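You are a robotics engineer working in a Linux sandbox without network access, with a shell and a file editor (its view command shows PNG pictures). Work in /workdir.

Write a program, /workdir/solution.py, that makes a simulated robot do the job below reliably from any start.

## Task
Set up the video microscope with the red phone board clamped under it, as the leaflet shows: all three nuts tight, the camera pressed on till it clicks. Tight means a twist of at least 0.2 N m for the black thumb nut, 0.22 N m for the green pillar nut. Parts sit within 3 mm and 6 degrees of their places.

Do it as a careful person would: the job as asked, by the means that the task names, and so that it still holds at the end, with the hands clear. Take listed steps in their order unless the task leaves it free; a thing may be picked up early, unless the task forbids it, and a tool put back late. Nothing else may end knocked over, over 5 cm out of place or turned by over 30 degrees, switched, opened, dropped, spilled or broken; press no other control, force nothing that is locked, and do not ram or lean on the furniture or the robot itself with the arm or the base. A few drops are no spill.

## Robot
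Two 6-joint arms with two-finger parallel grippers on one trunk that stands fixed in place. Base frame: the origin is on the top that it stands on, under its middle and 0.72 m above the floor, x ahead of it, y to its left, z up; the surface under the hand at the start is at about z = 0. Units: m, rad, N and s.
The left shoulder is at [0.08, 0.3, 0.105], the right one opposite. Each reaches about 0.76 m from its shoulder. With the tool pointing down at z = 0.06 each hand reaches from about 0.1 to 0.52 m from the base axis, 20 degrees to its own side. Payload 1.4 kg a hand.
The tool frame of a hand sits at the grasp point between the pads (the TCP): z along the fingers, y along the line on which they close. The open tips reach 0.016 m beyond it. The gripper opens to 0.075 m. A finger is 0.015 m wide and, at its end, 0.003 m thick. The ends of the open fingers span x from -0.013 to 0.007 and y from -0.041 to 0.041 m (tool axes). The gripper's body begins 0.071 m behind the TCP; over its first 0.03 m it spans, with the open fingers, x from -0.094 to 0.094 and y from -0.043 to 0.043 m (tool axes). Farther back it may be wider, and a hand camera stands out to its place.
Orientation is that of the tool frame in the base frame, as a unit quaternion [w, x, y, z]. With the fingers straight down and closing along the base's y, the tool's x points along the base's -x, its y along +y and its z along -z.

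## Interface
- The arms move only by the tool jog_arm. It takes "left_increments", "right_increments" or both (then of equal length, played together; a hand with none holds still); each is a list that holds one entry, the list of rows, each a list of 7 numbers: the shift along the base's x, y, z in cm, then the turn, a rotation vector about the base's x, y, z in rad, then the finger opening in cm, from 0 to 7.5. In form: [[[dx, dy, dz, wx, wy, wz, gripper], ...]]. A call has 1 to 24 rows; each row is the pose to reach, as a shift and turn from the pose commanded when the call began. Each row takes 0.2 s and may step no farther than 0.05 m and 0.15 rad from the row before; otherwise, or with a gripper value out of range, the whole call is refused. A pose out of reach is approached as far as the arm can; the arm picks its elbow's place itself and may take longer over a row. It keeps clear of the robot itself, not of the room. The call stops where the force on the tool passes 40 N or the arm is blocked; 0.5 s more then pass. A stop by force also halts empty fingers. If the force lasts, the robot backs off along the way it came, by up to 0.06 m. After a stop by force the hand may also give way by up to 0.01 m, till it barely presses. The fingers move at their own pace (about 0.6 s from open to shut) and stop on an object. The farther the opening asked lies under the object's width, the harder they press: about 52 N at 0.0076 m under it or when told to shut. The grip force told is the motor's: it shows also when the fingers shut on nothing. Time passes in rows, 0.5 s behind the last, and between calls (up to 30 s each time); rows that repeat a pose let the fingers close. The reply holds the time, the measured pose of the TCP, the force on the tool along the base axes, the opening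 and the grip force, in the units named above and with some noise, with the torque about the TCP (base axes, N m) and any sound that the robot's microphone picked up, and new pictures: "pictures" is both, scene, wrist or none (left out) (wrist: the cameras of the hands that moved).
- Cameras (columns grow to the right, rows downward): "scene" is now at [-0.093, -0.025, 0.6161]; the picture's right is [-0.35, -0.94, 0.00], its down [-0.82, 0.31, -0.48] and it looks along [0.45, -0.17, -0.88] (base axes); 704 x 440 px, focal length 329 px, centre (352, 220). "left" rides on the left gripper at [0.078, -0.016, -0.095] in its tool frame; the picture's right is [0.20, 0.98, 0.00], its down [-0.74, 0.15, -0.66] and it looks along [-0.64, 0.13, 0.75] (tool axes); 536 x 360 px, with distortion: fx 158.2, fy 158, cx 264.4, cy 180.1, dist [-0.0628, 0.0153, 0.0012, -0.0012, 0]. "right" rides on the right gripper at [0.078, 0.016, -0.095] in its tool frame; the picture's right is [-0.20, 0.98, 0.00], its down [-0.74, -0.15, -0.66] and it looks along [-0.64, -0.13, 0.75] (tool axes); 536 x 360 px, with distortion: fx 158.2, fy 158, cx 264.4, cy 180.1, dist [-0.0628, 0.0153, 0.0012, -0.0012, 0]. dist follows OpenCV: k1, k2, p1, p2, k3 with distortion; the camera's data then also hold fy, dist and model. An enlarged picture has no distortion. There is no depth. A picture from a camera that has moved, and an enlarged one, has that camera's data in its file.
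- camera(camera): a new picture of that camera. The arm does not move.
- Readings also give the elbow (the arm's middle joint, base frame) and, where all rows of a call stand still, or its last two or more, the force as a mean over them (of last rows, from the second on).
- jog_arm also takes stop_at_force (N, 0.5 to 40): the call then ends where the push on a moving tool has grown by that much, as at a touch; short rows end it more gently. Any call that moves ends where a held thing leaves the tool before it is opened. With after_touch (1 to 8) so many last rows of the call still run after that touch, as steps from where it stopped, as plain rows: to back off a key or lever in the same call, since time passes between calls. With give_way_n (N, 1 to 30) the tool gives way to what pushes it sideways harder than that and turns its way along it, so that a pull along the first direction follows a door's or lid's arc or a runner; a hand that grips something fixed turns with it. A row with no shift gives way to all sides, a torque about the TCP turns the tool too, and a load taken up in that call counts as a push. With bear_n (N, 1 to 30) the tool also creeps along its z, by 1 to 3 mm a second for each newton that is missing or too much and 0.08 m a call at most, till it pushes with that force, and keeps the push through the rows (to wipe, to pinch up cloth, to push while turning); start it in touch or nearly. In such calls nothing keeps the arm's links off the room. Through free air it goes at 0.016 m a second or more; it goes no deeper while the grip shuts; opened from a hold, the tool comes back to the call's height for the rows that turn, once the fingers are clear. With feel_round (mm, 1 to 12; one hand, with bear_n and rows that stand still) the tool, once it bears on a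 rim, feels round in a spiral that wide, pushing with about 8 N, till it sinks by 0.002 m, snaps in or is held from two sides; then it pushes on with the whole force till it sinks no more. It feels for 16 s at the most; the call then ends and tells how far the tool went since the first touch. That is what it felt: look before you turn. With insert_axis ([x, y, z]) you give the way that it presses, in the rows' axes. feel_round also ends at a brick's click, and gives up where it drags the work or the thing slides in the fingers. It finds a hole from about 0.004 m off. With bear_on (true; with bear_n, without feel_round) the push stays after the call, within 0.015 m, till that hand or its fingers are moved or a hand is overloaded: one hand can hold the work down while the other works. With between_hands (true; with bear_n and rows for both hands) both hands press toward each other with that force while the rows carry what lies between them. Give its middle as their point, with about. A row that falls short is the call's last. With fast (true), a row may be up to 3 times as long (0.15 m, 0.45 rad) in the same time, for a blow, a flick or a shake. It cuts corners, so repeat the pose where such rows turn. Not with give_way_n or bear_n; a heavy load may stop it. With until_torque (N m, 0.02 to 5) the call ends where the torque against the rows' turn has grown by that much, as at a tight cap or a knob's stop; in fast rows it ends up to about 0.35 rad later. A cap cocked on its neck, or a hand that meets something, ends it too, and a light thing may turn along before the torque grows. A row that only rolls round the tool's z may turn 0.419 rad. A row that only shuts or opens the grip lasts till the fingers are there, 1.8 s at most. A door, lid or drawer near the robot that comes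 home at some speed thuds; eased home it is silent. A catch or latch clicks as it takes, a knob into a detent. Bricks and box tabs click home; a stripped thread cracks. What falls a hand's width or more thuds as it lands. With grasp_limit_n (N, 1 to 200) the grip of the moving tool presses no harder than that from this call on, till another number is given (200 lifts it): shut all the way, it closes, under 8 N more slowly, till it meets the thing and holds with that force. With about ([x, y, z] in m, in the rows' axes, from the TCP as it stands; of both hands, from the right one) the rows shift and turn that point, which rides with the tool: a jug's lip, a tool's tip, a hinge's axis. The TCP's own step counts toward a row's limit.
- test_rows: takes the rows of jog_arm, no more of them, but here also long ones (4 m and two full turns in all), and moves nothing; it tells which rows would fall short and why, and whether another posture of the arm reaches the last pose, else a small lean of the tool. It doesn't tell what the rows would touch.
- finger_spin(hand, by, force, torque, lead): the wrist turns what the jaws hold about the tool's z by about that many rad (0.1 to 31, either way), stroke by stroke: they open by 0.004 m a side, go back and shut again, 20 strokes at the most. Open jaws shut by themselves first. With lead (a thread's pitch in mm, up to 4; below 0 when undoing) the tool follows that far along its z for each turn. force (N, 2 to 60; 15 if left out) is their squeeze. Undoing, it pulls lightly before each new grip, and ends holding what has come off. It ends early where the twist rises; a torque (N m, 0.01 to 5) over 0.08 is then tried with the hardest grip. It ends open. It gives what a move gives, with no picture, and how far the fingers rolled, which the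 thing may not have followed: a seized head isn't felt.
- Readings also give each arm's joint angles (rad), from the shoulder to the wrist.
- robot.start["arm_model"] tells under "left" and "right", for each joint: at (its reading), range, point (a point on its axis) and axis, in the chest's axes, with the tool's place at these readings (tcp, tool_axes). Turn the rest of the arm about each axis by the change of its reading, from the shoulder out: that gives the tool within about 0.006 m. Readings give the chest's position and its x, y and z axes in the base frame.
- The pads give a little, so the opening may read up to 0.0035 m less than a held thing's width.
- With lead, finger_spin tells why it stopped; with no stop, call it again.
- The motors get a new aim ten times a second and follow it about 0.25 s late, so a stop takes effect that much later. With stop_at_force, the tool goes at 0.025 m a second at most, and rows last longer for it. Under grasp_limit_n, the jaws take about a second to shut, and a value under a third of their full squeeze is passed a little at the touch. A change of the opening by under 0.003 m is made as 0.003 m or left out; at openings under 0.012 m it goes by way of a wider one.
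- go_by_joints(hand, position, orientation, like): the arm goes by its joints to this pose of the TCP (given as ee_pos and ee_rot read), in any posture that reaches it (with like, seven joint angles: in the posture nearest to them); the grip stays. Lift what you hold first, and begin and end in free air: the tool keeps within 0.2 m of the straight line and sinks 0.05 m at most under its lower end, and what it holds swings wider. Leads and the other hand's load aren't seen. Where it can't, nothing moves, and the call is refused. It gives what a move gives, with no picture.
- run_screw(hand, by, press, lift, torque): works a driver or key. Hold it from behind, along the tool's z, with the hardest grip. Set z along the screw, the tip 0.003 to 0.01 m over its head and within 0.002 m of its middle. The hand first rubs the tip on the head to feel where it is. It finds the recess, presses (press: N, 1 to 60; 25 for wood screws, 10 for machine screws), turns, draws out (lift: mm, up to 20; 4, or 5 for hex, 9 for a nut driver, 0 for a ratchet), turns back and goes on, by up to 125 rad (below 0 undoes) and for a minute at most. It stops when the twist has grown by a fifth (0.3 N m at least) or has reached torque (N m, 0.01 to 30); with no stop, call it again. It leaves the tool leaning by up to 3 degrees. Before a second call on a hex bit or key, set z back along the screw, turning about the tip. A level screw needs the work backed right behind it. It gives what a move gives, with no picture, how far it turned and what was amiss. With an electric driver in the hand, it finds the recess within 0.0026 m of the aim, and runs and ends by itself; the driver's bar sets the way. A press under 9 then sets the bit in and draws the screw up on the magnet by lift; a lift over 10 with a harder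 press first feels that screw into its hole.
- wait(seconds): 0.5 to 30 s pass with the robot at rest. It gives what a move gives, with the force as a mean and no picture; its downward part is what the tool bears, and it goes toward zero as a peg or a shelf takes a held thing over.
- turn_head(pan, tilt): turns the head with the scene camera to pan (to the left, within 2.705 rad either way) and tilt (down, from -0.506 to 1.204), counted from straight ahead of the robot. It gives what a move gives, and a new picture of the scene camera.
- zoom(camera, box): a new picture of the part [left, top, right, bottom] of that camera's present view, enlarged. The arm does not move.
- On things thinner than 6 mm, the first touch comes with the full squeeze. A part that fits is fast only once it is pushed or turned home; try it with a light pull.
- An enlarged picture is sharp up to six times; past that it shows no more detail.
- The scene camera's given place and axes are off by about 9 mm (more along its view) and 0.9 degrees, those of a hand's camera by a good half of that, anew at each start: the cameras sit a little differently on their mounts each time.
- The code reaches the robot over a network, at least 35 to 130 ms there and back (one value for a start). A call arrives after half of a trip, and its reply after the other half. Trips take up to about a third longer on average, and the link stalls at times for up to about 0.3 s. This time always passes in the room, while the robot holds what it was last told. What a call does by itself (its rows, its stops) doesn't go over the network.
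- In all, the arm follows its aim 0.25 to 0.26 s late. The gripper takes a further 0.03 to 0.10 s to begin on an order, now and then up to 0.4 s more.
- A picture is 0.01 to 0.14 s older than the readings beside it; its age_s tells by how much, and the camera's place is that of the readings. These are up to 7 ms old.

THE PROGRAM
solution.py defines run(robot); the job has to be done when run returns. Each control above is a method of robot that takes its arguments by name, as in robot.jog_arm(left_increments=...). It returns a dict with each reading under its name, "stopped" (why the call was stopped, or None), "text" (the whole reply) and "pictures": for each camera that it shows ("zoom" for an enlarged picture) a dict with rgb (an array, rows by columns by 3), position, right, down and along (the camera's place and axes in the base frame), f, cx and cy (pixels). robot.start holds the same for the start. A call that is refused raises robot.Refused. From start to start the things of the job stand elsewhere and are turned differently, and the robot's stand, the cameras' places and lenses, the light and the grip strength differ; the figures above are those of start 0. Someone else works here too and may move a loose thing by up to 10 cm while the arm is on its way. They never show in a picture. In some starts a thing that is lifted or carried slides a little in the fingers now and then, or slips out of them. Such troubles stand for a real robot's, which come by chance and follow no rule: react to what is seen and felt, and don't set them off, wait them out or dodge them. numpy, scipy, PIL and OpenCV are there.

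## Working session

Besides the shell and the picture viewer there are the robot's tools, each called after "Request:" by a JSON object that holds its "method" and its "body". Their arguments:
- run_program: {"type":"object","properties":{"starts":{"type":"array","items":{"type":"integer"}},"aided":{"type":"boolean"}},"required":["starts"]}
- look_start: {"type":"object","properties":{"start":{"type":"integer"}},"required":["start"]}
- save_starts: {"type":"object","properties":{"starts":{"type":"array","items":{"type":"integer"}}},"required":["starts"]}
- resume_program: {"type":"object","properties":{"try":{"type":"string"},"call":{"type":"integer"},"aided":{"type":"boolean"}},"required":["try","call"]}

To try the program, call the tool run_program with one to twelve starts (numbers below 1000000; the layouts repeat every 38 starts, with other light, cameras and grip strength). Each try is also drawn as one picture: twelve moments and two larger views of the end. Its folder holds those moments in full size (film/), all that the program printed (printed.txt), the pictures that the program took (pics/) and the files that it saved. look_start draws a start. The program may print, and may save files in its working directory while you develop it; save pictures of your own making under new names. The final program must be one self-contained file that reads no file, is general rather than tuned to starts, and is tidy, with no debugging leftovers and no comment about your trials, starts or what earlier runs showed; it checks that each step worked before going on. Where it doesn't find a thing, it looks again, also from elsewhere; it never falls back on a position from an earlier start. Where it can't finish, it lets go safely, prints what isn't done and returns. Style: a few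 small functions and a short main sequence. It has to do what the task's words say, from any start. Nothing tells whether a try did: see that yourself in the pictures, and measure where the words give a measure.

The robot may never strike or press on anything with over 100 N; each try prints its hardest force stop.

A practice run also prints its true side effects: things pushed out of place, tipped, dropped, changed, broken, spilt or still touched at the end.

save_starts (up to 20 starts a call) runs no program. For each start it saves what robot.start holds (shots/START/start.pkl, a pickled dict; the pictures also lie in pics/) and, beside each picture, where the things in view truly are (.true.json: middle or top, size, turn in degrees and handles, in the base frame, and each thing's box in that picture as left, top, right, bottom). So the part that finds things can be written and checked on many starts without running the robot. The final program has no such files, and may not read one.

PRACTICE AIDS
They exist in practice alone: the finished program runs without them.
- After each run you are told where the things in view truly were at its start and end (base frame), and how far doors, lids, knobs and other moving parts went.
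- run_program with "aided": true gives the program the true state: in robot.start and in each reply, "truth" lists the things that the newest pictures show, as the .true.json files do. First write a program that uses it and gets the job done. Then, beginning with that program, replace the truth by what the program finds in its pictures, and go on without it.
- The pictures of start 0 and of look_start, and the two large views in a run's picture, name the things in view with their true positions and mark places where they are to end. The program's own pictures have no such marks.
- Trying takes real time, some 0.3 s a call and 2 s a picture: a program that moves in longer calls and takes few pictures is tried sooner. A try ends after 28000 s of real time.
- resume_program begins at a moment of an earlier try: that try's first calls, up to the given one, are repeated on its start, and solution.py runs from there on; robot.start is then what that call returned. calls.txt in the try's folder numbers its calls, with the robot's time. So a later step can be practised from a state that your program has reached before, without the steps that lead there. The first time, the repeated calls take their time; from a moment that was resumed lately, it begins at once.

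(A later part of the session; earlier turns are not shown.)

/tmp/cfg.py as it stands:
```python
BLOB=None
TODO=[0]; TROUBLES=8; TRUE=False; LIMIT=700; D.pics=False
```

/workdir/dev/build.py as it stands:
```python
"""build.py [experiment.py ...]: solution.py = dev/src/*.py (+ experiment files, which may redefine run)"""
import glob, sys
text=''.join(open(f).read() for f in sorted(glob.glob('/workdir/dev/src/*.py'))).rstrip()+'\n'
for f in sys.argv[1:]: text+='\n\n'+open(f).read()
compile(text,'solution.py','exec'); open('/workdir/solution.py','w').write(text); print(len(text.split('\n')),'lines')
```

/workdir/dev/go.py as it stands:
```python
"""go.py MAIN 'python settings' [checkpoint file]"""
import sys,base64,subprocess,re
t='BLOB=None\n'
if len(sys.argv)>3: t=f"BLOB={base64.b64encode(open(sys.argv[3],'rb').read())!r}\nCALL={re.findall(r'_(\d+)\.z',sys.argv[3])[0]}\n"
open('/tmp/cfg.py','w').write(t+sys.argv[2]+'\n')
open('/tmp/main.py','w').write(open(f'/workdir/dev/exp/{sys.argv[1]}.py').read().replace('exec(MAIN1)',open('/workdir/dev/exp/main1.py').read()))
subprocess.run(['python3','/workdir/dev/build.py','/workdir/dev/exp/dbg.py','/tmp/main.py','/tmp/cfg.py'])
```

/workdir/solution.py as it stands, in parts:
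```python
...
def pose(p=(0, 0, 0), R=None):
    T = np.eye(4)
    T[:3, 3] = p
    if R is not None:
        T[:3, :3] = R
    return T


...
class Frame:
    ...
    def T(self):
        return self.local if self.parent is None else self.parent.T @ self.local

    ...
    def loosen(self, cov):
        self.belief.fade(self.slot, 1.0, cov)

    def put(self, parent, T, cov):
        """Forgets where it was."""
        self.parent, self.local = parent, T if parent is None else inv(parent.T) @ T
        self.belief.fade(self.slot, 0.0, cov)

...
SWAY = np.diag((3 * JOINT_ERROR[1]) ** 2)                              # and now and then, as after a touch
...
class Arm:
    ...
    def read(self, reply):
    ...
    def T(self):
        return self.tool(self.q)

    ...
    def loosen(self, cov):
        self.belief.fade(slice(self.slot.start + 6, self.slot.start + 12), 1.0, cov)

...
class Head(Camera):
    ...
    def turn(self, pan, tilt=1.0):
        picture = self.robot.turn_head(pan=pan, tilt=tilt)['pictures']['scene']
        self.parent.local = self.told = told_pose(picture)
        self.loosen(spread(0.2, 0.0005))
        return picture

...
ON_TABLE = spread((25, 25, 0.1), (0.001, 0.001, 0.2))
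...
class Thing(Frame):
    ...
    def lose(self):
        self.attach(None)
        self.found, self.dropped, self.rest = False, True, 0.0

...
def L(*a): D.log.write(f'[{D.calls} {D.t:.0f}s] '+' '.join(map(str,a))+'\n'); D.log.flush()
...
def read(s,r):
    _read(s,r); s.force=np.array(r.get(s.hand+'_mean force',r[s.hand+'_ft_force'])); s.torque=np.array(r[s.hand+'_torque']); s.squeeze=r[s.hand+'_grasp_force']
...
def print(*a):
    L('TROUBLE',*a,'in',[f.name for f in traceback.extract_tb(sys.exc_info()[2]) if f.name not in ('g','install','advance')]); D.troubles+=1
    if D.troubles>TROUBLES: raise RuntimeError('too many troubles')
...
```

```bash
cd /workdir; sed -n 106,125p dev/exp/dbg.py; sed -n 10,135p dev/src/50_arm.py; sed -n 236,320p dev/src/50_arm.py
```

```text
        host=p.seat.host; p.pinches=n.pinches; p.failed=[]; p.seat=replace(n.seat,host=host)
        for k,v in n.__dict__.items(): p.__dict__.setdefault(k,v)
    bench.surveys=[]; keep=bench.clutter; Clutter.__init__=lambda s,_: s.set_heights(keep.height)
    return bench,stand,parts
def errs(bench):
    for a in bench.arms: L(a.hand,'joint err mrad',(a.errors[:6]*1000).round(),'sd',(1000*np.sqrt(np.diag(bench.belief.P)[a.slot][:6])).round(),'cam',a.camera.local[:3,3])
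    L('head',fmt(gap(np.eye(4),bench.head.local)))

_read=Arm.read
def read(s,r):
    _read(s,r); s.force=np.array(r.get(s.hand+'_mean force',r[s.hand+'_ft_force'])); s.torque=np.array(r[s.hand+'_torque']); s.squeeze=r[s.hand+'_grasp_force']
Arm.read=read
_settle=Arm.settle
def settle(self,T,*a,**k):
    n=D.calls; r=_settle(self,T,*a,**k); L('  settle',self.hand[0],D.calls-n,'calls, miss',fmt(gap(T,self.T)),'F',self.force,'sag',(1000*self.sag).round() if self.sag.any() else ''); return r
Arm.settle=settle
_grip=Arm.grip
def grip(self,*a,**k):
    _grip(self,*a,**k); L('  grip',a,f'width {self.width:.1f} squeeze {self.squeeze}')
Arm.grip=grip


class Stopped(Trouble):
    """A move ended before its last row."""


class Arm:
    """One arm. Its poses and joint angles are true ones, as far as they are known, not those that it reads."""

    def __init__(self, robot, belief, hand):
        self.robot, self.belief, self.hand = robot, belief, hand
        self.errors, self.slot = np.zeros(18), belief.claim(self, np.diag(JOINT_ERROR.ravel() ** 2))
        self.foot = pose((60, 300 * SIDE[hand], 0))
        self.mount = Frame(belief, None, self.foot, spread(3.5, (0.012, 0.012, 0)))
        self.other, self.held, self.held_width, self.clicked, self.adrift = None, None, 0.0, False, False
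        self.read(robot.start)
        self.aim, self.sag, self.opening, self.verdicts = self.reading, np.zeros(6), WIDE_OPEN, {}
        self.camera = Camera(robot, belief, hand, self, spread(4.5, 0.006))

    def read(self, reply):
        self.posture = j = reply[self.hand + '_joint angles']
        mirror = -SIDE[self.hand]
        q = np.array([mirror * j[0], j[1], j[3], j[4], mirror * (j[5] - PI / 2), mirror * j[6]])
        J, miss = jacobian(q)[:3], 1000 * np.array(reply[self.hand + '_ee_pos']) - (self.foot @ fk(q))[:3, 3]
        self.reading = q + J.T @ np.linalg.solve(J @ J.T + np.eye(3) * 200 ** 2, miss)
        self.width = 1000 * reply[self.hand + '_width']
        self.clicked |= any(line.startswith('heard') and ('snap' in line or 'click' in line) for line in reply.get('text', '').split('\n'))

    def tool(self, q):
        return self.mount.T @ fk(q)

    def joints(self, T):
        return ik(inv(self.mount.T) @ T)

    @property
    def offset(self):
        return self.errors.reshape(3, 6).sum(0)

    @property
    def q(self):
        return self.reading + self.offset

    @property
    def T(self):
        return self.tool(self.q)

    @property
    def target(self):
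        """Where the joints would come to rest if nothing held them back."""
        return self.aim + self.offset - self.sag

    @property
    def aimed(self):
        return self.tool(self.target)

    def nudge(self, change):
        self.errors = self.errors + change

    def slope(self):
        H = lever(self.T[:3, 3] - self.mount.T[:3, 3]) @ self.mount.slope()
        H[:, self.slot] = np.tile(jacobian(self.q), 3)
        return H

    def loosen(self, cov):
        self.belief.fade(slice(self.slot.start + 6, self.slot.start + 12), 1.0, cov)

    @property
    def limits(self):
        """The ends of the joints, or of their readings where those come first."""
        return Q_LOW + np.maximum(self.offset, 0), Q_HIGH + np.minimum(self.offset, 0)

    def leeway(self, q):
        low, high = self.limits
        return min((q - low).min(), (high - q).min())

    def nimble(self, q):
        """Whether the arm is well away from its ends, from full stretch, and from having its hand over its own foot."""
        return self.leeway(q) > 0.015 and q[2] > 0.44 and links(q)[3] @ rz(q[0])[:, 0] > 45

    def solve(self, T, margin=0.02):
        q = self.joints(T)
        return q if q is not None and self.leeway(q) > margin and q[2] > 0.45 else None

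    def eased(self, T, point):
        """The pose T, leant outward a little about that point if it is too high or too far for the arm."""
        axis = unit(np.cross(UP, apply(T, -HAND) - self.foot[:3, 3]))
        for lean in np.arange(0, 0.17, 0.02):
            leant = pose(point, rot(-lean * axis)) @ pose(-point) @ T
            if (q := self.solve(leant, 0.03)) is not None and q[2] > 0.6:
                return leant
        return T

    def raised(self, T, height):
        return self.eased(lifted(T, height), T[:3, 3] + UP * height)

    def scope(self, T, distance):
        """How much of that distance the joints let the tool draw back from T."""
        while distance > 0 and self.solve(backed(T, distance)) is None:
            distance -= 4
        return max(distance, 0)

    def take(self, reply):
        """Takes in the readings after a move; the arm that holds still creeps, too."""
        for arm in (self, self.other):
            before = arm.reading
            arm.read(reply)
            move = gap(fk(before), fk(arm.reading))
            kept = np.repeat([1, math.exp(-(norm(move[:3]) / 250) ** 2 - (norm(move[3:]) / 0.7) ** 2), 0], 6)
            arm.errors *= kept
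            arm.belief.fade(arm.slot, kept, np.diag(JOINT_ERROR.ravel() ** 2 * (1 - kept ** 2)))

    def rows(self, aims, opening):
        """The argument that sends this hand through these readings of its joints."""
        steps = [gap(fk(self.aim), fk(q)) * (0.1, 0.1, 0.1, 1, 1, 1) for q in aims]
        return {self.hand + '_increments': [[[*map(float, step), opening / 10] for step in steps]]}

    def admits(self, path, opening):
        """Asks the robot whether these joint angles keep the arm far enough from its own body."""
        aims = [q - self.offset for q in path]
        if (key := (np.round(aims, 3).tobytes(), opening)) not in self.verdicts:
            turned, text = np.r_[aims[0][0], PARKED[1:5], aims[0][5]], ''
            lead = [*np.linspace(self.aim, turned, 4)[1:], *np.linspace(turned, aims[0], 7)[1:-1]]
            with suppress(self.robot.Refused):
                text = self.robot.test_rows(**self.rows(lead + aims, opening))['text']
            short = re.search(r"(\d+) \(row \d+: the arm would meet the robot's body", text)
            self.verdicts[key] = not short or int(short[1]) <= len(lead)
    def balls(self, q, opening):
        """Balls that fill the arm at those joint angles, eight for its forearm and wrist first."""
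        _, elbow, wrist, root, T = links(q)
        hand, motor = hand_balls(round(opening), -16 * SIDE[self.hand]), pose(root, rz(q[0]) @ ry(q[1:4].sum()))
        centres = np.r_[np.linspace(elbow, wrist, 6), apply(motor, [(-69, 0, -2), (-64, 0, -20)]), apply(T, hand[:, :3])]
        return np.c_[apply(self.mount.T, centres), np.r_[np.linspace(55, 42, 6), 34, 34, hand[:, 3]]]


class Camera(Frame):
    def __init__(self, robot, belief, name, parent, cov):
        self.robot, self.name, self.lens = robot, name, robot.start['pictures'][name]
        super().__init__(belief, parent, inv(parent.T) @ told_pose(self.lens), cov)
        self.size = np.array(self.lens['rgb'].shape[1::-1])

    def pixels(self, points):
        """Where the points lie in its whole picture."""
        v = apply(inv(self.T), points)
        v = np.clip(v[:, :2] / np.maximum(v[:, 2:], 1.0), -2, 2)
        k1, k2 = self.lens['dist'][:2] if 'dist' in self.lens else (0, 0)
        r2 = dots(v, v)[:, None]
        return v * (1 + k1 * r2 + k2 * r2 ** 2) * self.lens['f'] + (self.lens['cx'], self.lens['cy'])

    def recall(self, view):
        view.T = self.T

    def face(self, points):
        """Whether any of the points lie in its picture."""
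        return (np.abs(self.pixels(points) / self.size - 0.5) < 0.47).all(1).any()

    def enlarge(self, corner, size):
        box = [int(round(v)) for v in (*corner, *(corner + size))]
        return self.robot.zoom(camera=self.name, box=box)['pictures']['zoom']

    def zoom(self, points, margin=8.0):
        """An enlarged picture of the points."""
        pixels = np.clip(self.pixels(points), 0, self.size)
        lo, hi = pixels.min(0), pixels.max(0)
        margin *= self.lens['f'] / norm(np.mean(points, 0) - self.T[:3, 3])
        size = self.size * np.clip(((hi - lo + 2 * margin) / self.size).max(), 1 / 6, 0.8)
        return View(self.enlarge(np.clip((lo + hi - size) / 2, 0, self.size - size), size), self.T)


class Head(Camera):
    """The scene camera; it rides on the pose that the robot tells for it."""

    def __init__(self, robot, belief):
        self.told = told_pose(robot.start['pictures']['scene'])
        super().__init__(robot, belief, 'scene', Frame(belief, None, self.told, spread(0, 0)), spread(8.0, 0.012))

    def turn(self, pan, tilt=1.0):
        picture = self.robot.turn_head(pan=pan, tilt=tilt)['pictures']['scene']
        self.parent.local = self.told = told_pose(picture)
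        self.loosen(spread(0.2, 0.0005))
        return picture

    def mosaic(self, pan, points, times=3):
        """The whole view at that pan, pieced together from enlarged pictures where the points lie."""
        whole = self.turn(pan)
        rgb = cv2.resize(np.ascontiguousarray(whole['rgb']), None, fx=times, fy=times)
        whole = dict(whole, rgb=rgb, **{key: whole[key] * times for key in ('f', 'cx', 'cy')})
        pixels, tile = self.pixels(points), self.size / times
        for cell in np.unique(pixels[((pixels > 0) & (pixels < self.size)).all(1)] // tile, axis=0):
            part = self.enlarge(np.clip(cell * tile - 2, 0, self.size - tile - 4), tile + 4)
            k, (x, y), (width, height) = whole['f'] / part['f'], (cell * self.size).astype(int), self.size
            M = np.c_[np.eye(2) * k, [whole[c] - 0.5 - k * (part[c] - 0.5) - at for c, at in (('cx', x), ('cy', y))]]
            piece, plain = cv2.warpAffine(part['rgb'], M, (width, height), borderMode=cv2.BORDER_REPLICATE), rgb[y:y + height, x:x + width]
            plain[:] = np.minimum(piece * (plain.mean((0, 1)) / piece.mean((0, 1))), 255)
        return View(whole, self.T)

    def recall(self, view):
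        """Takes the head to stand as it did for that view."""
        self.parent.local = view.told
        view.T = self.T

    def face(self, points):
        """Turns to the points, unless they are well in view."""
        self.parent.local, point = self.told, points.mean(0)
        if np.abs(self.pixels(point[None])[0] / self.size - 0.5).max() > 0.33:
            way = point - self.T[:3, 3]
            self.turn(math.atan2(way[1], way[0]), float(np.clip(math.atan2(-way[2], norm(way[:2])), 0.6, 1.15)))
        return True
```

```bash
cd /workdir; cat > dev/exp/main_sh.py <<'EOF'
exec(MAIN1)
_restore=restore
def restore(robot,blob):
    bench,stand,parts=_restore(robot,blob)
    r=robot.wait(seconds=0.5)
    for a in bench.arms:
        a.read(r); a.aim=a.reading; a.sag=np.zeros(6); a.opening=a.width; a.__dict__.setdefault('verdicts',{}); a.loosen(SWAY); L(a.hand,a.T[:3,3].round(),a.width)
    bench.head.turn(-0.5)
    parts[0].put(None,pose((280,-185,0)),ON_TABLE); parts[0].lose()
    return bench,stand,parts
EOF
python3 dev/go.py main_sh "TODO=[0]; TROUBLES=9; TRUE=False; LIMIT=1100; D.pics=False" runs/062_start97/ck_0_57.z; python3 -c "import ast;ast.parse(open('solution.py').read())"
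```

```text
3023 lines
```

Request:
{"method": "resume_program", "body": {"try": "061_start97", "call": 93, "aided": true}}

```text
start 97: the program ran to its end; ended at 821 s after 204 calls; force stops 0; side effects: none; picture: runs/063_start97/film.png
truly, at the start (base frame, m): teal board cradle middle [0.458, -0.25, 0.004], turned -33.0 degrees; red phone board middle [0.376, 0.034, 0.01], turned -98.0 degrees; gold board clamp middle [0.167, 0.163, 0.004], turned 172.0 degrees; gold board clamp middle [0.113, -0.011, 0.004], turned -46.0 degrees; long black spacer middle [0.342, 0.132, 0.028], turned 65.0 degrees; short orange spacer middle [0.411, 0.176, 0.01], turned -156.0 degrees; white ring lamp middle [0.404, -0.371, 0.011], turned 74.0 degrees; grey focus arm middle [0.171, -0.474, 0.02], turned -147.0 degrees; black zoom lens middle [0.48, -0.13, 0.043], turned -36.0 degrees; black monitor bracket middle [0.371, -0.572, 0.012], turned 23.0 degrees; thick silver washer middle [0.544, 0.008, 0.003], turned 100.0 degrees; small white monitor middle [0.446, -0.019, 0.043], turned -88.0 degrees; black thumb nut middle [0.304, 0.017, 0.008], turned 7.0 degrees; black thumb nut middle [0.188, -0.023, 0.008], turned 168.0 degrees; blue microscope camera middle [0.599, -0.177, 0.02], turned 90.0 degrees; green pillar nut middle [0.138, -0.152, 0.008], turned 141.0 degrees
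truly, at the end (base frame, m): teal board cradle middle [0.277, -0.185, 0.02], turned -90.0 degrees; red phone board middle [0.367, 0.028, 0.01], turned -91.0 degrees; gold board clamp middle [0.167, 0.163, 0.004], turned 172.0 degrees; gold board clamp middle [0.113, -0.011, 0.004], turned -46.0 degrees; long black spacer middle [0.435, 0.1, 0.028], turned 64.0 degrees; short orange spacer middle [0.411, 0.176, 0.01], turned -156.0 degrees; white ring lamp middle [0.404, -0.371, 0.011], turned 74.0 degrees; grey focus arm middle [0.171, -0.474, 0.02], turned -147.0 degrees; black zoom lens middle [0.48, -0.13, 0.043], turned -36.0 degrees; black monitor bracket middle [0.371, -0.572, 0.012], turned 23.0 degrees; thick silver washer middle [0.544, 0.008, 0.003], turned 100.0 degrees; small white monitor middle [0.446, -0.018, 0.043], turned -88.0 degrees; black thumb nut middle [0.304, 0.017, 0.008], turned 7.0 degrees; black thumb nut middle [0.188, -0.023, 0.008], turned 168.0 degrees; blue microscope camera middle [0.599, -0.177, 0.02], turned 90.0 degrees; green pillar nut middle [0.138, -0.152, 0.008], turned 141.0 degrees
```

```bash
cd /workdir; grep -v "see#\|find merit" runs/063_start97/dbg.txt | cut -c1-220 | head -90
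```

```text
[0 0s] WALL 07:00:30
[1 217s] MOVED gold board clamp [113. -11.   4.] [0.0, 0.008]
[1 217s] MOVED black thumb nut [188. -23.   8.] [0.0, 0.015]
[1 217s] left [297. 304. 510.] 69.0
[1 217s] right [ 291. -294.  496.] 69.0
[57 219s] CHECKPOINT 0 57
[57 219s] SEARCH teal cradle
[60 220s] FOUND teal cradle [ 262. -138.   32.] up 0.72 views 1
[62 231s]   grip (75.0,) width 75.0 squeeze 0.0
[65 236s] FAR #1 r teal cradle 0.82/212 -> 0.99/212 (-2.0 0.4 1.7 | 0.4 4.7 0.2)
[65 236s] NO PLAN teal cradle
[68 275s]   grip (13.0,) width 13.2 squeeze 0.1
[74 292s]   settle l 3 calls, miss (0.3 0.4 0.0 | 0.0 -0.1 0.0) F [ 0.3  0.3 -0.8] sag [ 1.  0. -1. -3. -2.  3.]
[77 300s] SHOVE True propped True from [ 262. -137.   32.] calls 12
[77 300s] SEARCH teal cradle
[79 300s] FOUND teal cradle [ 250. -136.   31.] up -0.88 views 1
[79 300s] ===== teal cradle left pinch w56 tilt -58 drop 0 sweep 0 cost 5.3 lean 73 STOPOVER [170.  70.] from [ 250. -136.   31.] cpu 9 LEAN 1.28 j3 0.013
[81 321s]   grip (69,) width 69.0 squeeze 0.0
[84 328s]   settle l 1 calls, miss (-0.8 -0.2 0.6 | -0.2 -0.0 -0.1) F [ 0.9 -0.1 -0.6] sag 
[85 328s] TROUBLE the teal cradle is not where it was; trying again in ['fetch', 'make_sure']
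[86 331s] SEARCH teal cradle
[88 331s] FOUND teal cradle [ 251. -139.   30.] up -0.87 views 1
[88 331s] ===== teal cradle left pinch w56 tilt -56 drop 0 sweep 0 cost 5.4 lean 73 STOPOVER [170.  70.] from [ 251. -139.   30.] cpu 10 LEAN 1.28 j3 0.007
[91 362s]   settle l 1 calls, miss (-1.4 0.6 -0.2 | 0.3 0.2 -0.1) F [-0.4 -1.1 -0.1] sag 
[93 365s]   settle l 1 calls, miss (-0.7 -0.1 -0.4 | 0.1 0.2 0.0) F [-0.4 -0.4 -0.4] sag 
[94 372s] MOVED teal board cradle [ 251. -143.   24.] [0.016, 0.032]
[94 372s]   grip (0, 12) width 0.0 squeeze 9.2
[94 372s] TROUBLE the fingers did not shut on the teal cradle; trying again in ['fetch', 'take_hold']
[95 373s]   grip (69,) width 68.7 squeeze 0.0
[95 373s] ===== teal cradle left pinch w56 tilt -56 drop 0 sweep 0 cost 5.2 lean 73 STOPOVER [170.  70.] from [ 249. -134.   31.] cpu 13 LEAN 1.28 j3 0.016
[97 388s] TROUBLE the teal cradle is not where it was; trying again in ['fetch', 'make_sure']
[98 390s] SEARCH teal cradle
[100 390s] FOUND teal cradle [ 253. -146.   23.] up -1.00 views 1
[100 390s] ===== teal cradle right pinch w56 tilt 20 drop 0 sweep 0 cost 5.7 lean 85 STOPOVER [260. 120.] from [ 253. -146.   23.] cpu 14 LEAN 1.49 j3 -0.037
[103 429s]   grip (69,) width 69.0 squeeze 0.0
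[108 440s]   settle r 1 calls, miss (-2.0 0.2 2.1 | -0.3 0.0 -0.1) F [ 0.1 -0.2  0.5] sag 
[111 445s]   settle r 2 calls, miss (0.3 -0.5 0.1 | -0.1 0.0 0.1) F [-0.6 -0.6 -0.8] sag [ -3.  12.   0. -11.  -6.  -9.]
[112 448s]   grip (0, 12) width 54.2 squeeze 12.9
[115 450s] in hand (1.0 0.0 -0.2 | -0.1 -0.6 -0.0)
[120 470s]   settle r 2 calls, miss (0.4 -1.2 -1.7 | -0.5 0.1 -0.1) F [ 0.1 -0.7 -0.4] sag [-4. -1. -7.  1. -6. -1.]
[123 474s]   grip (69,) width 69.2 squeeze 0.4
[124 477s] MOVED teal board cradle [298. 105.  28.] [0.0, 0.056]
[124 477s] SEARCH teal cradle
[131 495s] FOUND teal cradle [298. 110.  28.] up 0.00 views 2
[133 514s]   grip (75.0,) width 74.8 squeeze 0.1
[136 518s] NO PLAN teal cradle
[138 552s]   grip (13.0,) width 12.9 squeeze 0.0
[142 561s]   settle l 2 calls, miss (0.1 0.1 -1.3 | 0.2 0.0 0.2) F [-0.3 -0.2 -1.1] sag [ 4.  5. -3. -0.  0.  3.]
[144 567s] SHOVE True propped True from [298. 109.  28.] calls 8
[144 567s] SEARCH teal cradle
[146 567s] FOUND teal cradle [266. 103.   0.] up 1.00 views 1
[148 576s]   grip (75.0,) width 75.0 squeeze 0.0
[151 580s] ===== teal cradle left pinch w56 tilt 20 drop 0 sweep 0 cost 5.1 lean 85 STOPOVER [480. 270.] from [268. 104.   7.] cpu 14 LEAN 1.49 j3 0.007
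[153 597s]   grip (69,) width 69.0 squeeze 0.0
[157 603s]   settle l 1 calls, miss (-1.7 0.1 0.7 | 0.0 -0.0 0.0) F [-0.9 -0.7 -1.2] sag 
[159 606s]   settle l 1 calls, miss (-1.0 0.2 0.4 | -0.2 -0.0 0.2) F [-0.1  2.  -0.4] sag 
[160 610s] MOVED teal board cradle [266.  99.   4.] [0.0, 0.007]
[160 610s] MOVED long black spacer [435.  99.  28.] [0.0, 0.055]
[160 610s]   grip (0, 12) width 54.0 squeeze 11.6
[163 611s] in hand (0.2 -0.1 -0.0 | 0.5 -0.2 0.1)
[167 627s]   settle l 1 calls, miss (-1.3 0.4 -1.7 | -0.2 0.6 0.2) F [-0.8  0.3 -0.1] sag 
[170 631s] MOVED teal board cradle [547. 264.  41.] [-0.002, 0.085]
[170 631s]   grip (69,) width 69.2 squeeze 0.5
[171 634s] MOVED teal board cradle [536. 276.  25.] [-0.001, 0.051]
[171 634s] TEXT jog_arm ['the left forearm leant on something, up to 4 N']
[171 634s] TROUBLE the arm touched something; trying again in ['set_down', 'let_go', 'line', 'send', 'send']
[171 634s] NO PLAN teal cradle
[173 652s]   grip (13.0,) width 12.7 squeeze 0.1
[179 667s]   settle l 3 calls, miss (0.4 -0.2 0.8 | -0.0 -0.2 -0.0) F [-1.5  0.   0.4] sag [ 3. 10. -7.  0. -6.  4.]
[180 672s] MOVED teal board cradle [502. 296.  28.] [0.0, 0.056]
[181 674s] MOVED teal board cradle [479. 303.   4.] [0.0, 0.008]
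[182 675s] SHOVE True propped True from [526. 265.  51.] calls 11
[182 675s] SEARCH teal cradle
[184 675s] FOUND teal cradle [477. 310.   0.] up 1.00 views 1
[186 685s]   grip (75.0,) width 75.0 squeeze 0.0
[189 688s] ===== teal cradle left pinch 0 tilt 20 drop 0 sweep 0 cost 1.1  from [478. 310.   0.] cpu 1 LEAN 0.00 j3 0.009
[191 692s]   grip (69,) width 69.0 squeeze 0.0
[195 700s]   settle l 1 calls, miss (-2.2 -0.5 -0.7 | 0.0 0.2 0.3) F [-1.5  0.2 -0.2] sag 
[199 708s]   settle l 3 calls, miss (0.2 0.3 -0.6 | 0.1 0.1 -0.0) F [-0.9  1.   0.5] sag [ 3.  5. -1. -5.  1.  4.]
[200 711s]   grip (0, 12) width 54.5 squeeze 8.6
[203 712s] in hand (-0.4 0.0 0.4 | -0.2 -0.4 -0.0)
[204 722s] TEXT jog_arm ['stopped in row 17 (left hand): the held thing left the tool; the commanded pose is now the measured one']
[205 724s] TROUBLE the teal cradle slipped out of the fingers; trying again in ['deliver', 'carry', 'travel', 'swing', 'swing', 'send', 'send']
[206 726s]   grip (69,) width 69.2 squeeze 0.1
[206 726s] SEARCH teal cradle
[208 726s] FOUND teal cradle [381.  23.  10.] up 1.00 views 1
[212 740s]   grip (75.0,) width 75.0 squeeze 0.0
[215 744s] ===== teal cradle right pinch 0 tilt 10 drop 0 sweep 0 cost 1.4  from [381.  23.  11.] cpu 1 LEAN 0.00 j3 -0.032
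[220 759s]   settle r 1 calls, miss (-0.9 1.0 2.8 | 0.0 -0.1 -0.5) F [ 0.7  0.  -0.2] sag 
[224 767s]   settle r 3 calls, miss (0.2 -0.9 -1.1 | -0.1 0.2 0.0) F [-0.6  0.2 -0.8] sag [-3.  5.  0. -3. -6. -8.]
```

View /workdir/runs/063_start97/film.png

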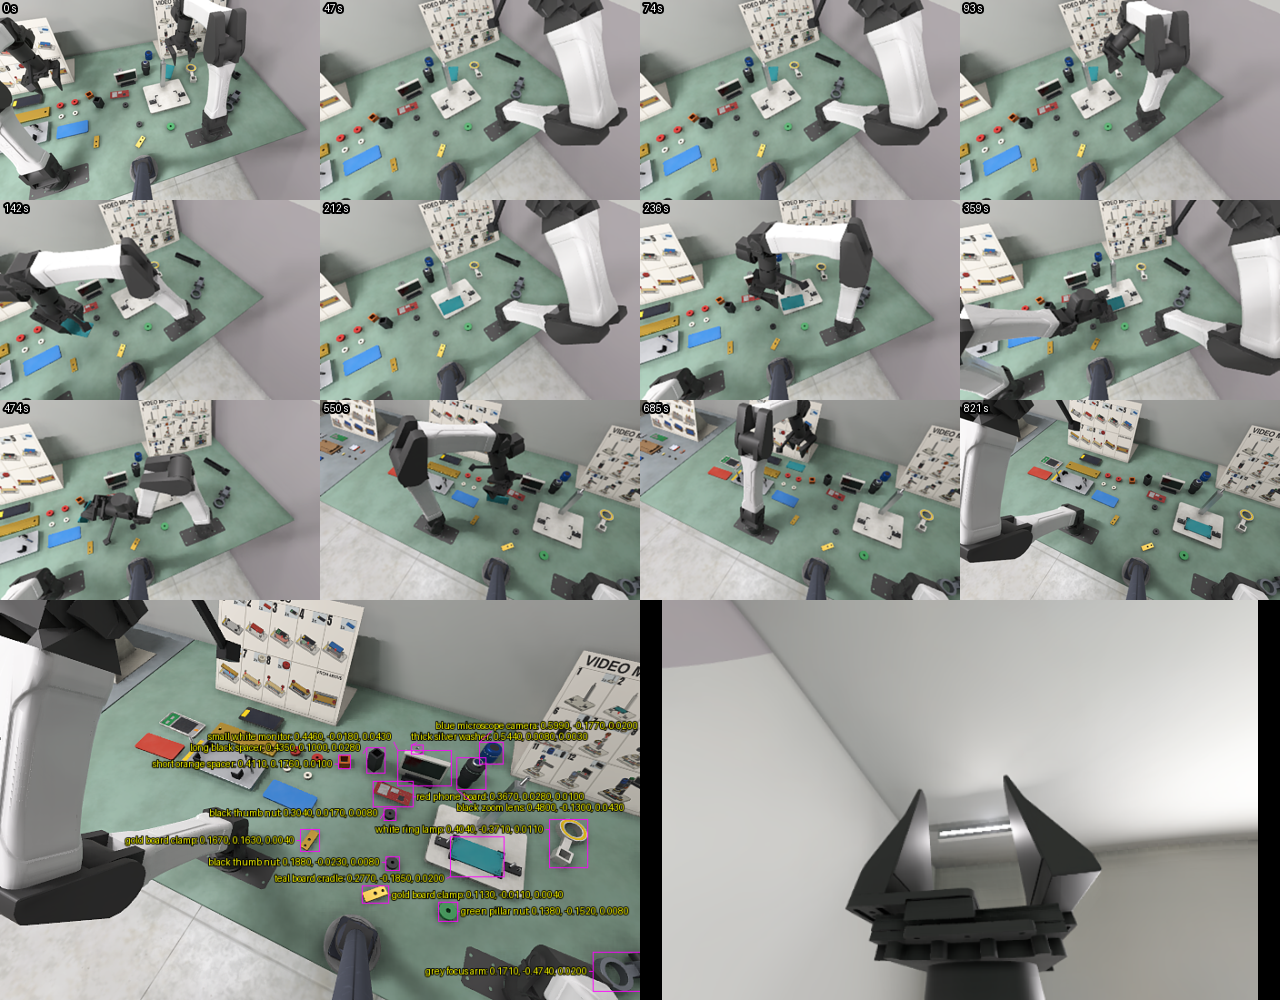

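```bash
cd /workdir; python3 dev/build.py; cp solution.py /tmp/solution_064.py; cp -r dev/src /tmp/src_064; python3 -m pyflakes solution.py 2>&1 | head; python3 -c "
import solution; print('import ok')"; diff /tmp/solution_061.py solution.py | head -130; grep -n "open(\|truth\|pickle\|D\.\(pics\|calls\)" solution.py | head
```

```text
2760 lines
python3.13: No module named pyflakes
import ok
1583c1583
<         self.failed, self.origin, self.in_reach = [], None, False
---
>         self.failed, self.fumbles, self.origin, self.in_reach = [], 0, None, False
1599a1600,1605
>     def propped(self):
>         """Whether it has fallen so that it lies on or leans against something, away from its guide."""
>         flat = self.corners[:, 2].min() < 3 and norm(gap(levelled(self.T, self.lie(self.T)), self.T)[3:]) < 0.12
>         return self.dropped and not flat and not self.engaged
> 
>     @property
1909c1915
<     """The next move for this part, with less room to spare if need be. What the bracket would shut in is moved before it."""
---
>     """The next move for this part, with less room to spare if need be, or None. What the bracket would shut in is moved before it."""
1919c1925
<     raise Hopeless(f'no hand can take the {part.name} to its place')
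---
>     return None
2144a2151
> NEARLY_SHUT = 13.0
2171c2178
<         part.dropped = True
---
>         part.dropped, part.fumbles = True, part.fumbles + 1
2177c2184
<     arm.held, arm.held_width, arm.clicked = part, arm.width, False
---
>     arm.held, arm.held_width, arm.clicked, part.fumbles = part, arm.width, False, 0
2246c2253
<             part.found = False
---
>             part.found, part.fumbles = False, part.fumbles + 1
2535c2542
<     low, opening = STAND_DECK - part.seat.T[2, 3], 13 if way[1] else part.pinches[0].width + 9
---
>     low, opening = STAND_DECK - part.seat.T[2, 3], NEARLY_SHUT if way[1] else part.pinches[0].width + 9
2568a2576,2616
> def strokes(bench, part):
>     """Level strokes of the fingertips that push a part toward open table: their cost, hand, first pose and shift."""
>     def room(points):
>         return min(bench.clutter.distance(points).min() - 5, *(shape.distance(apply(inv(T), points)).min() for shape, T in others))
> 
>     points, others = apply(part.T, part.shape.points) - part.middle, bench.scene(part) + [(FOOT_ZONE, arm.foot) for arm in bench.arms] + [MAST]
>     for angle, length in product(np.arange(0, 2 * PI, PI / 6), (35, 70)):
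>         way, side, _ = rz(angle).T
>         rooms = [room(points + part.middle + way * gone + 2 * UP) for gone in np.arange(0, length + 1, 7)]
>         if min(rooms) < min(rooms[0], 1) - 1:
>             continue
>         crowded = (25 - min(room((points + part.middle + way * length) * (1, 1, 0) + 8 * UP), 25)) / 12 + 1 - length / 70
>         for low in np.linspace(points[:, 2].min() + 1, points[:, 2].max() - 4, 5):
>             met = points[(points[:, 2] > low + 3) & (np.abs(points @ side) < 12)] @ way
>             for arm, hand, tilt in product(bench.arms, (1, -1), (-0.3, 0, 0.3, 0.6) if len(met) else ()):
>                 start = pose(part.middle + way * (met.min() - 20)) @ Pinch(NEARLY_SHUT, low, low + 3, angle + PI / 2).tool(hand, tilt)
>                 cost = strain(bench, arm, [start, backed(start, STANDOFF)], NEARLY_SHUT)
>                 if cost < np.inf:
>                     stroke = [pose(way * gone) @ start for gone in np.linspace(0, length + 13, 10)]
>                     cost += 2 * strain(bench, arm, [*stroke, backed(stroke[-1], STANDOFF)], NEARLY_SHUT, [part])
>                     yield cost + crowded + abs(tilt) / 2 + (low - points[:, 2].min()) / 40, arm, start, way * (length + 13)
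> 
> 
> def shove(bench, part):
>     """Pushes a fallen part that can't be taken off whatever props it up, and tells whether it could try that."""
>     if part.shape is BOARD or not part.propped:
>         return False
>     bench.least_room = LEAST_ROOMS[0]
>     cost, arm, start, shift = min(strokes(bench, part), key=lambda stroke: stroke[0] + bench.chance.uniform(0, 0.3), default=[np.inf] * 4)
>     if cost == np.inf:
>         return False
>     start, part.fumbles = inv(part.T) @ start, 0
>     bench.travel(arm, arm.joints(backed(part.T @ start, STANDOFF)), NEARLY_SHUT)
>     bench.look(arm.camera, [bench.stand, part], {arm: SWAY})
>     part.lose()
>     if arm.settle(part.T @ start, 1.5) < 6:
>         arm.line(pose(shift) @ part.T @ start, 3.0)
>     arm.line(backed(arm.aimed, STANDOFF), 8.0)
>     return True
> 
> 
2626a2675,2678
>     if (not plan or part.fumbles > 1) and shove(bench, part):
>         return
>     if not plan:
>         raise Hopeless(f'no hand can take the {part.name} to its place')
```

```bash
cd /workdir; grep -n "choose(" solution.py; sed -n 1905,1928p solution.py
```

```text
1914:def choose(bench, part):
2674:    bench.plan = plan = choose(bench, part)
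    plans = seatings(bench, part)
    if plans and part.loose and part.engaged:
        return replace(plans[0], pick_turn=pose(R=rz(yaw_of(plans[0].goal) - yaw_of(part.T))))
    for direct in picks(bench, plans, without=[part.seat.host] * (part.shape is BOARD)):
        awkward = direct.cost > plans[0].cost + 1.6 and part.shape is not BOARD
        return awkward and stopover(bench, part, direct.cost - 1.0) or direct
    return plans and way_out(bench, part)


def choose(bench, part):
    """The next move for this part, with less room to spare if need be, or None. What the bracket would shut in is moved before it."""
    bench.least_room = LEAST_ROOMS[0]
    for later in bench.parts[bench.parts.index(part) + 1:] if part.shape is BRACKET else ():
        if later.found and not later.in_reach:
            later.in_reach = True
            if shut_in(bench, later) and (plan := stopover(bench, later)):
                return plan
    for bench.least_room in LEAST_ROOMS:
        if plan := next_move(bench, part):
            return plan
    return None


def add_kit(bench):
```

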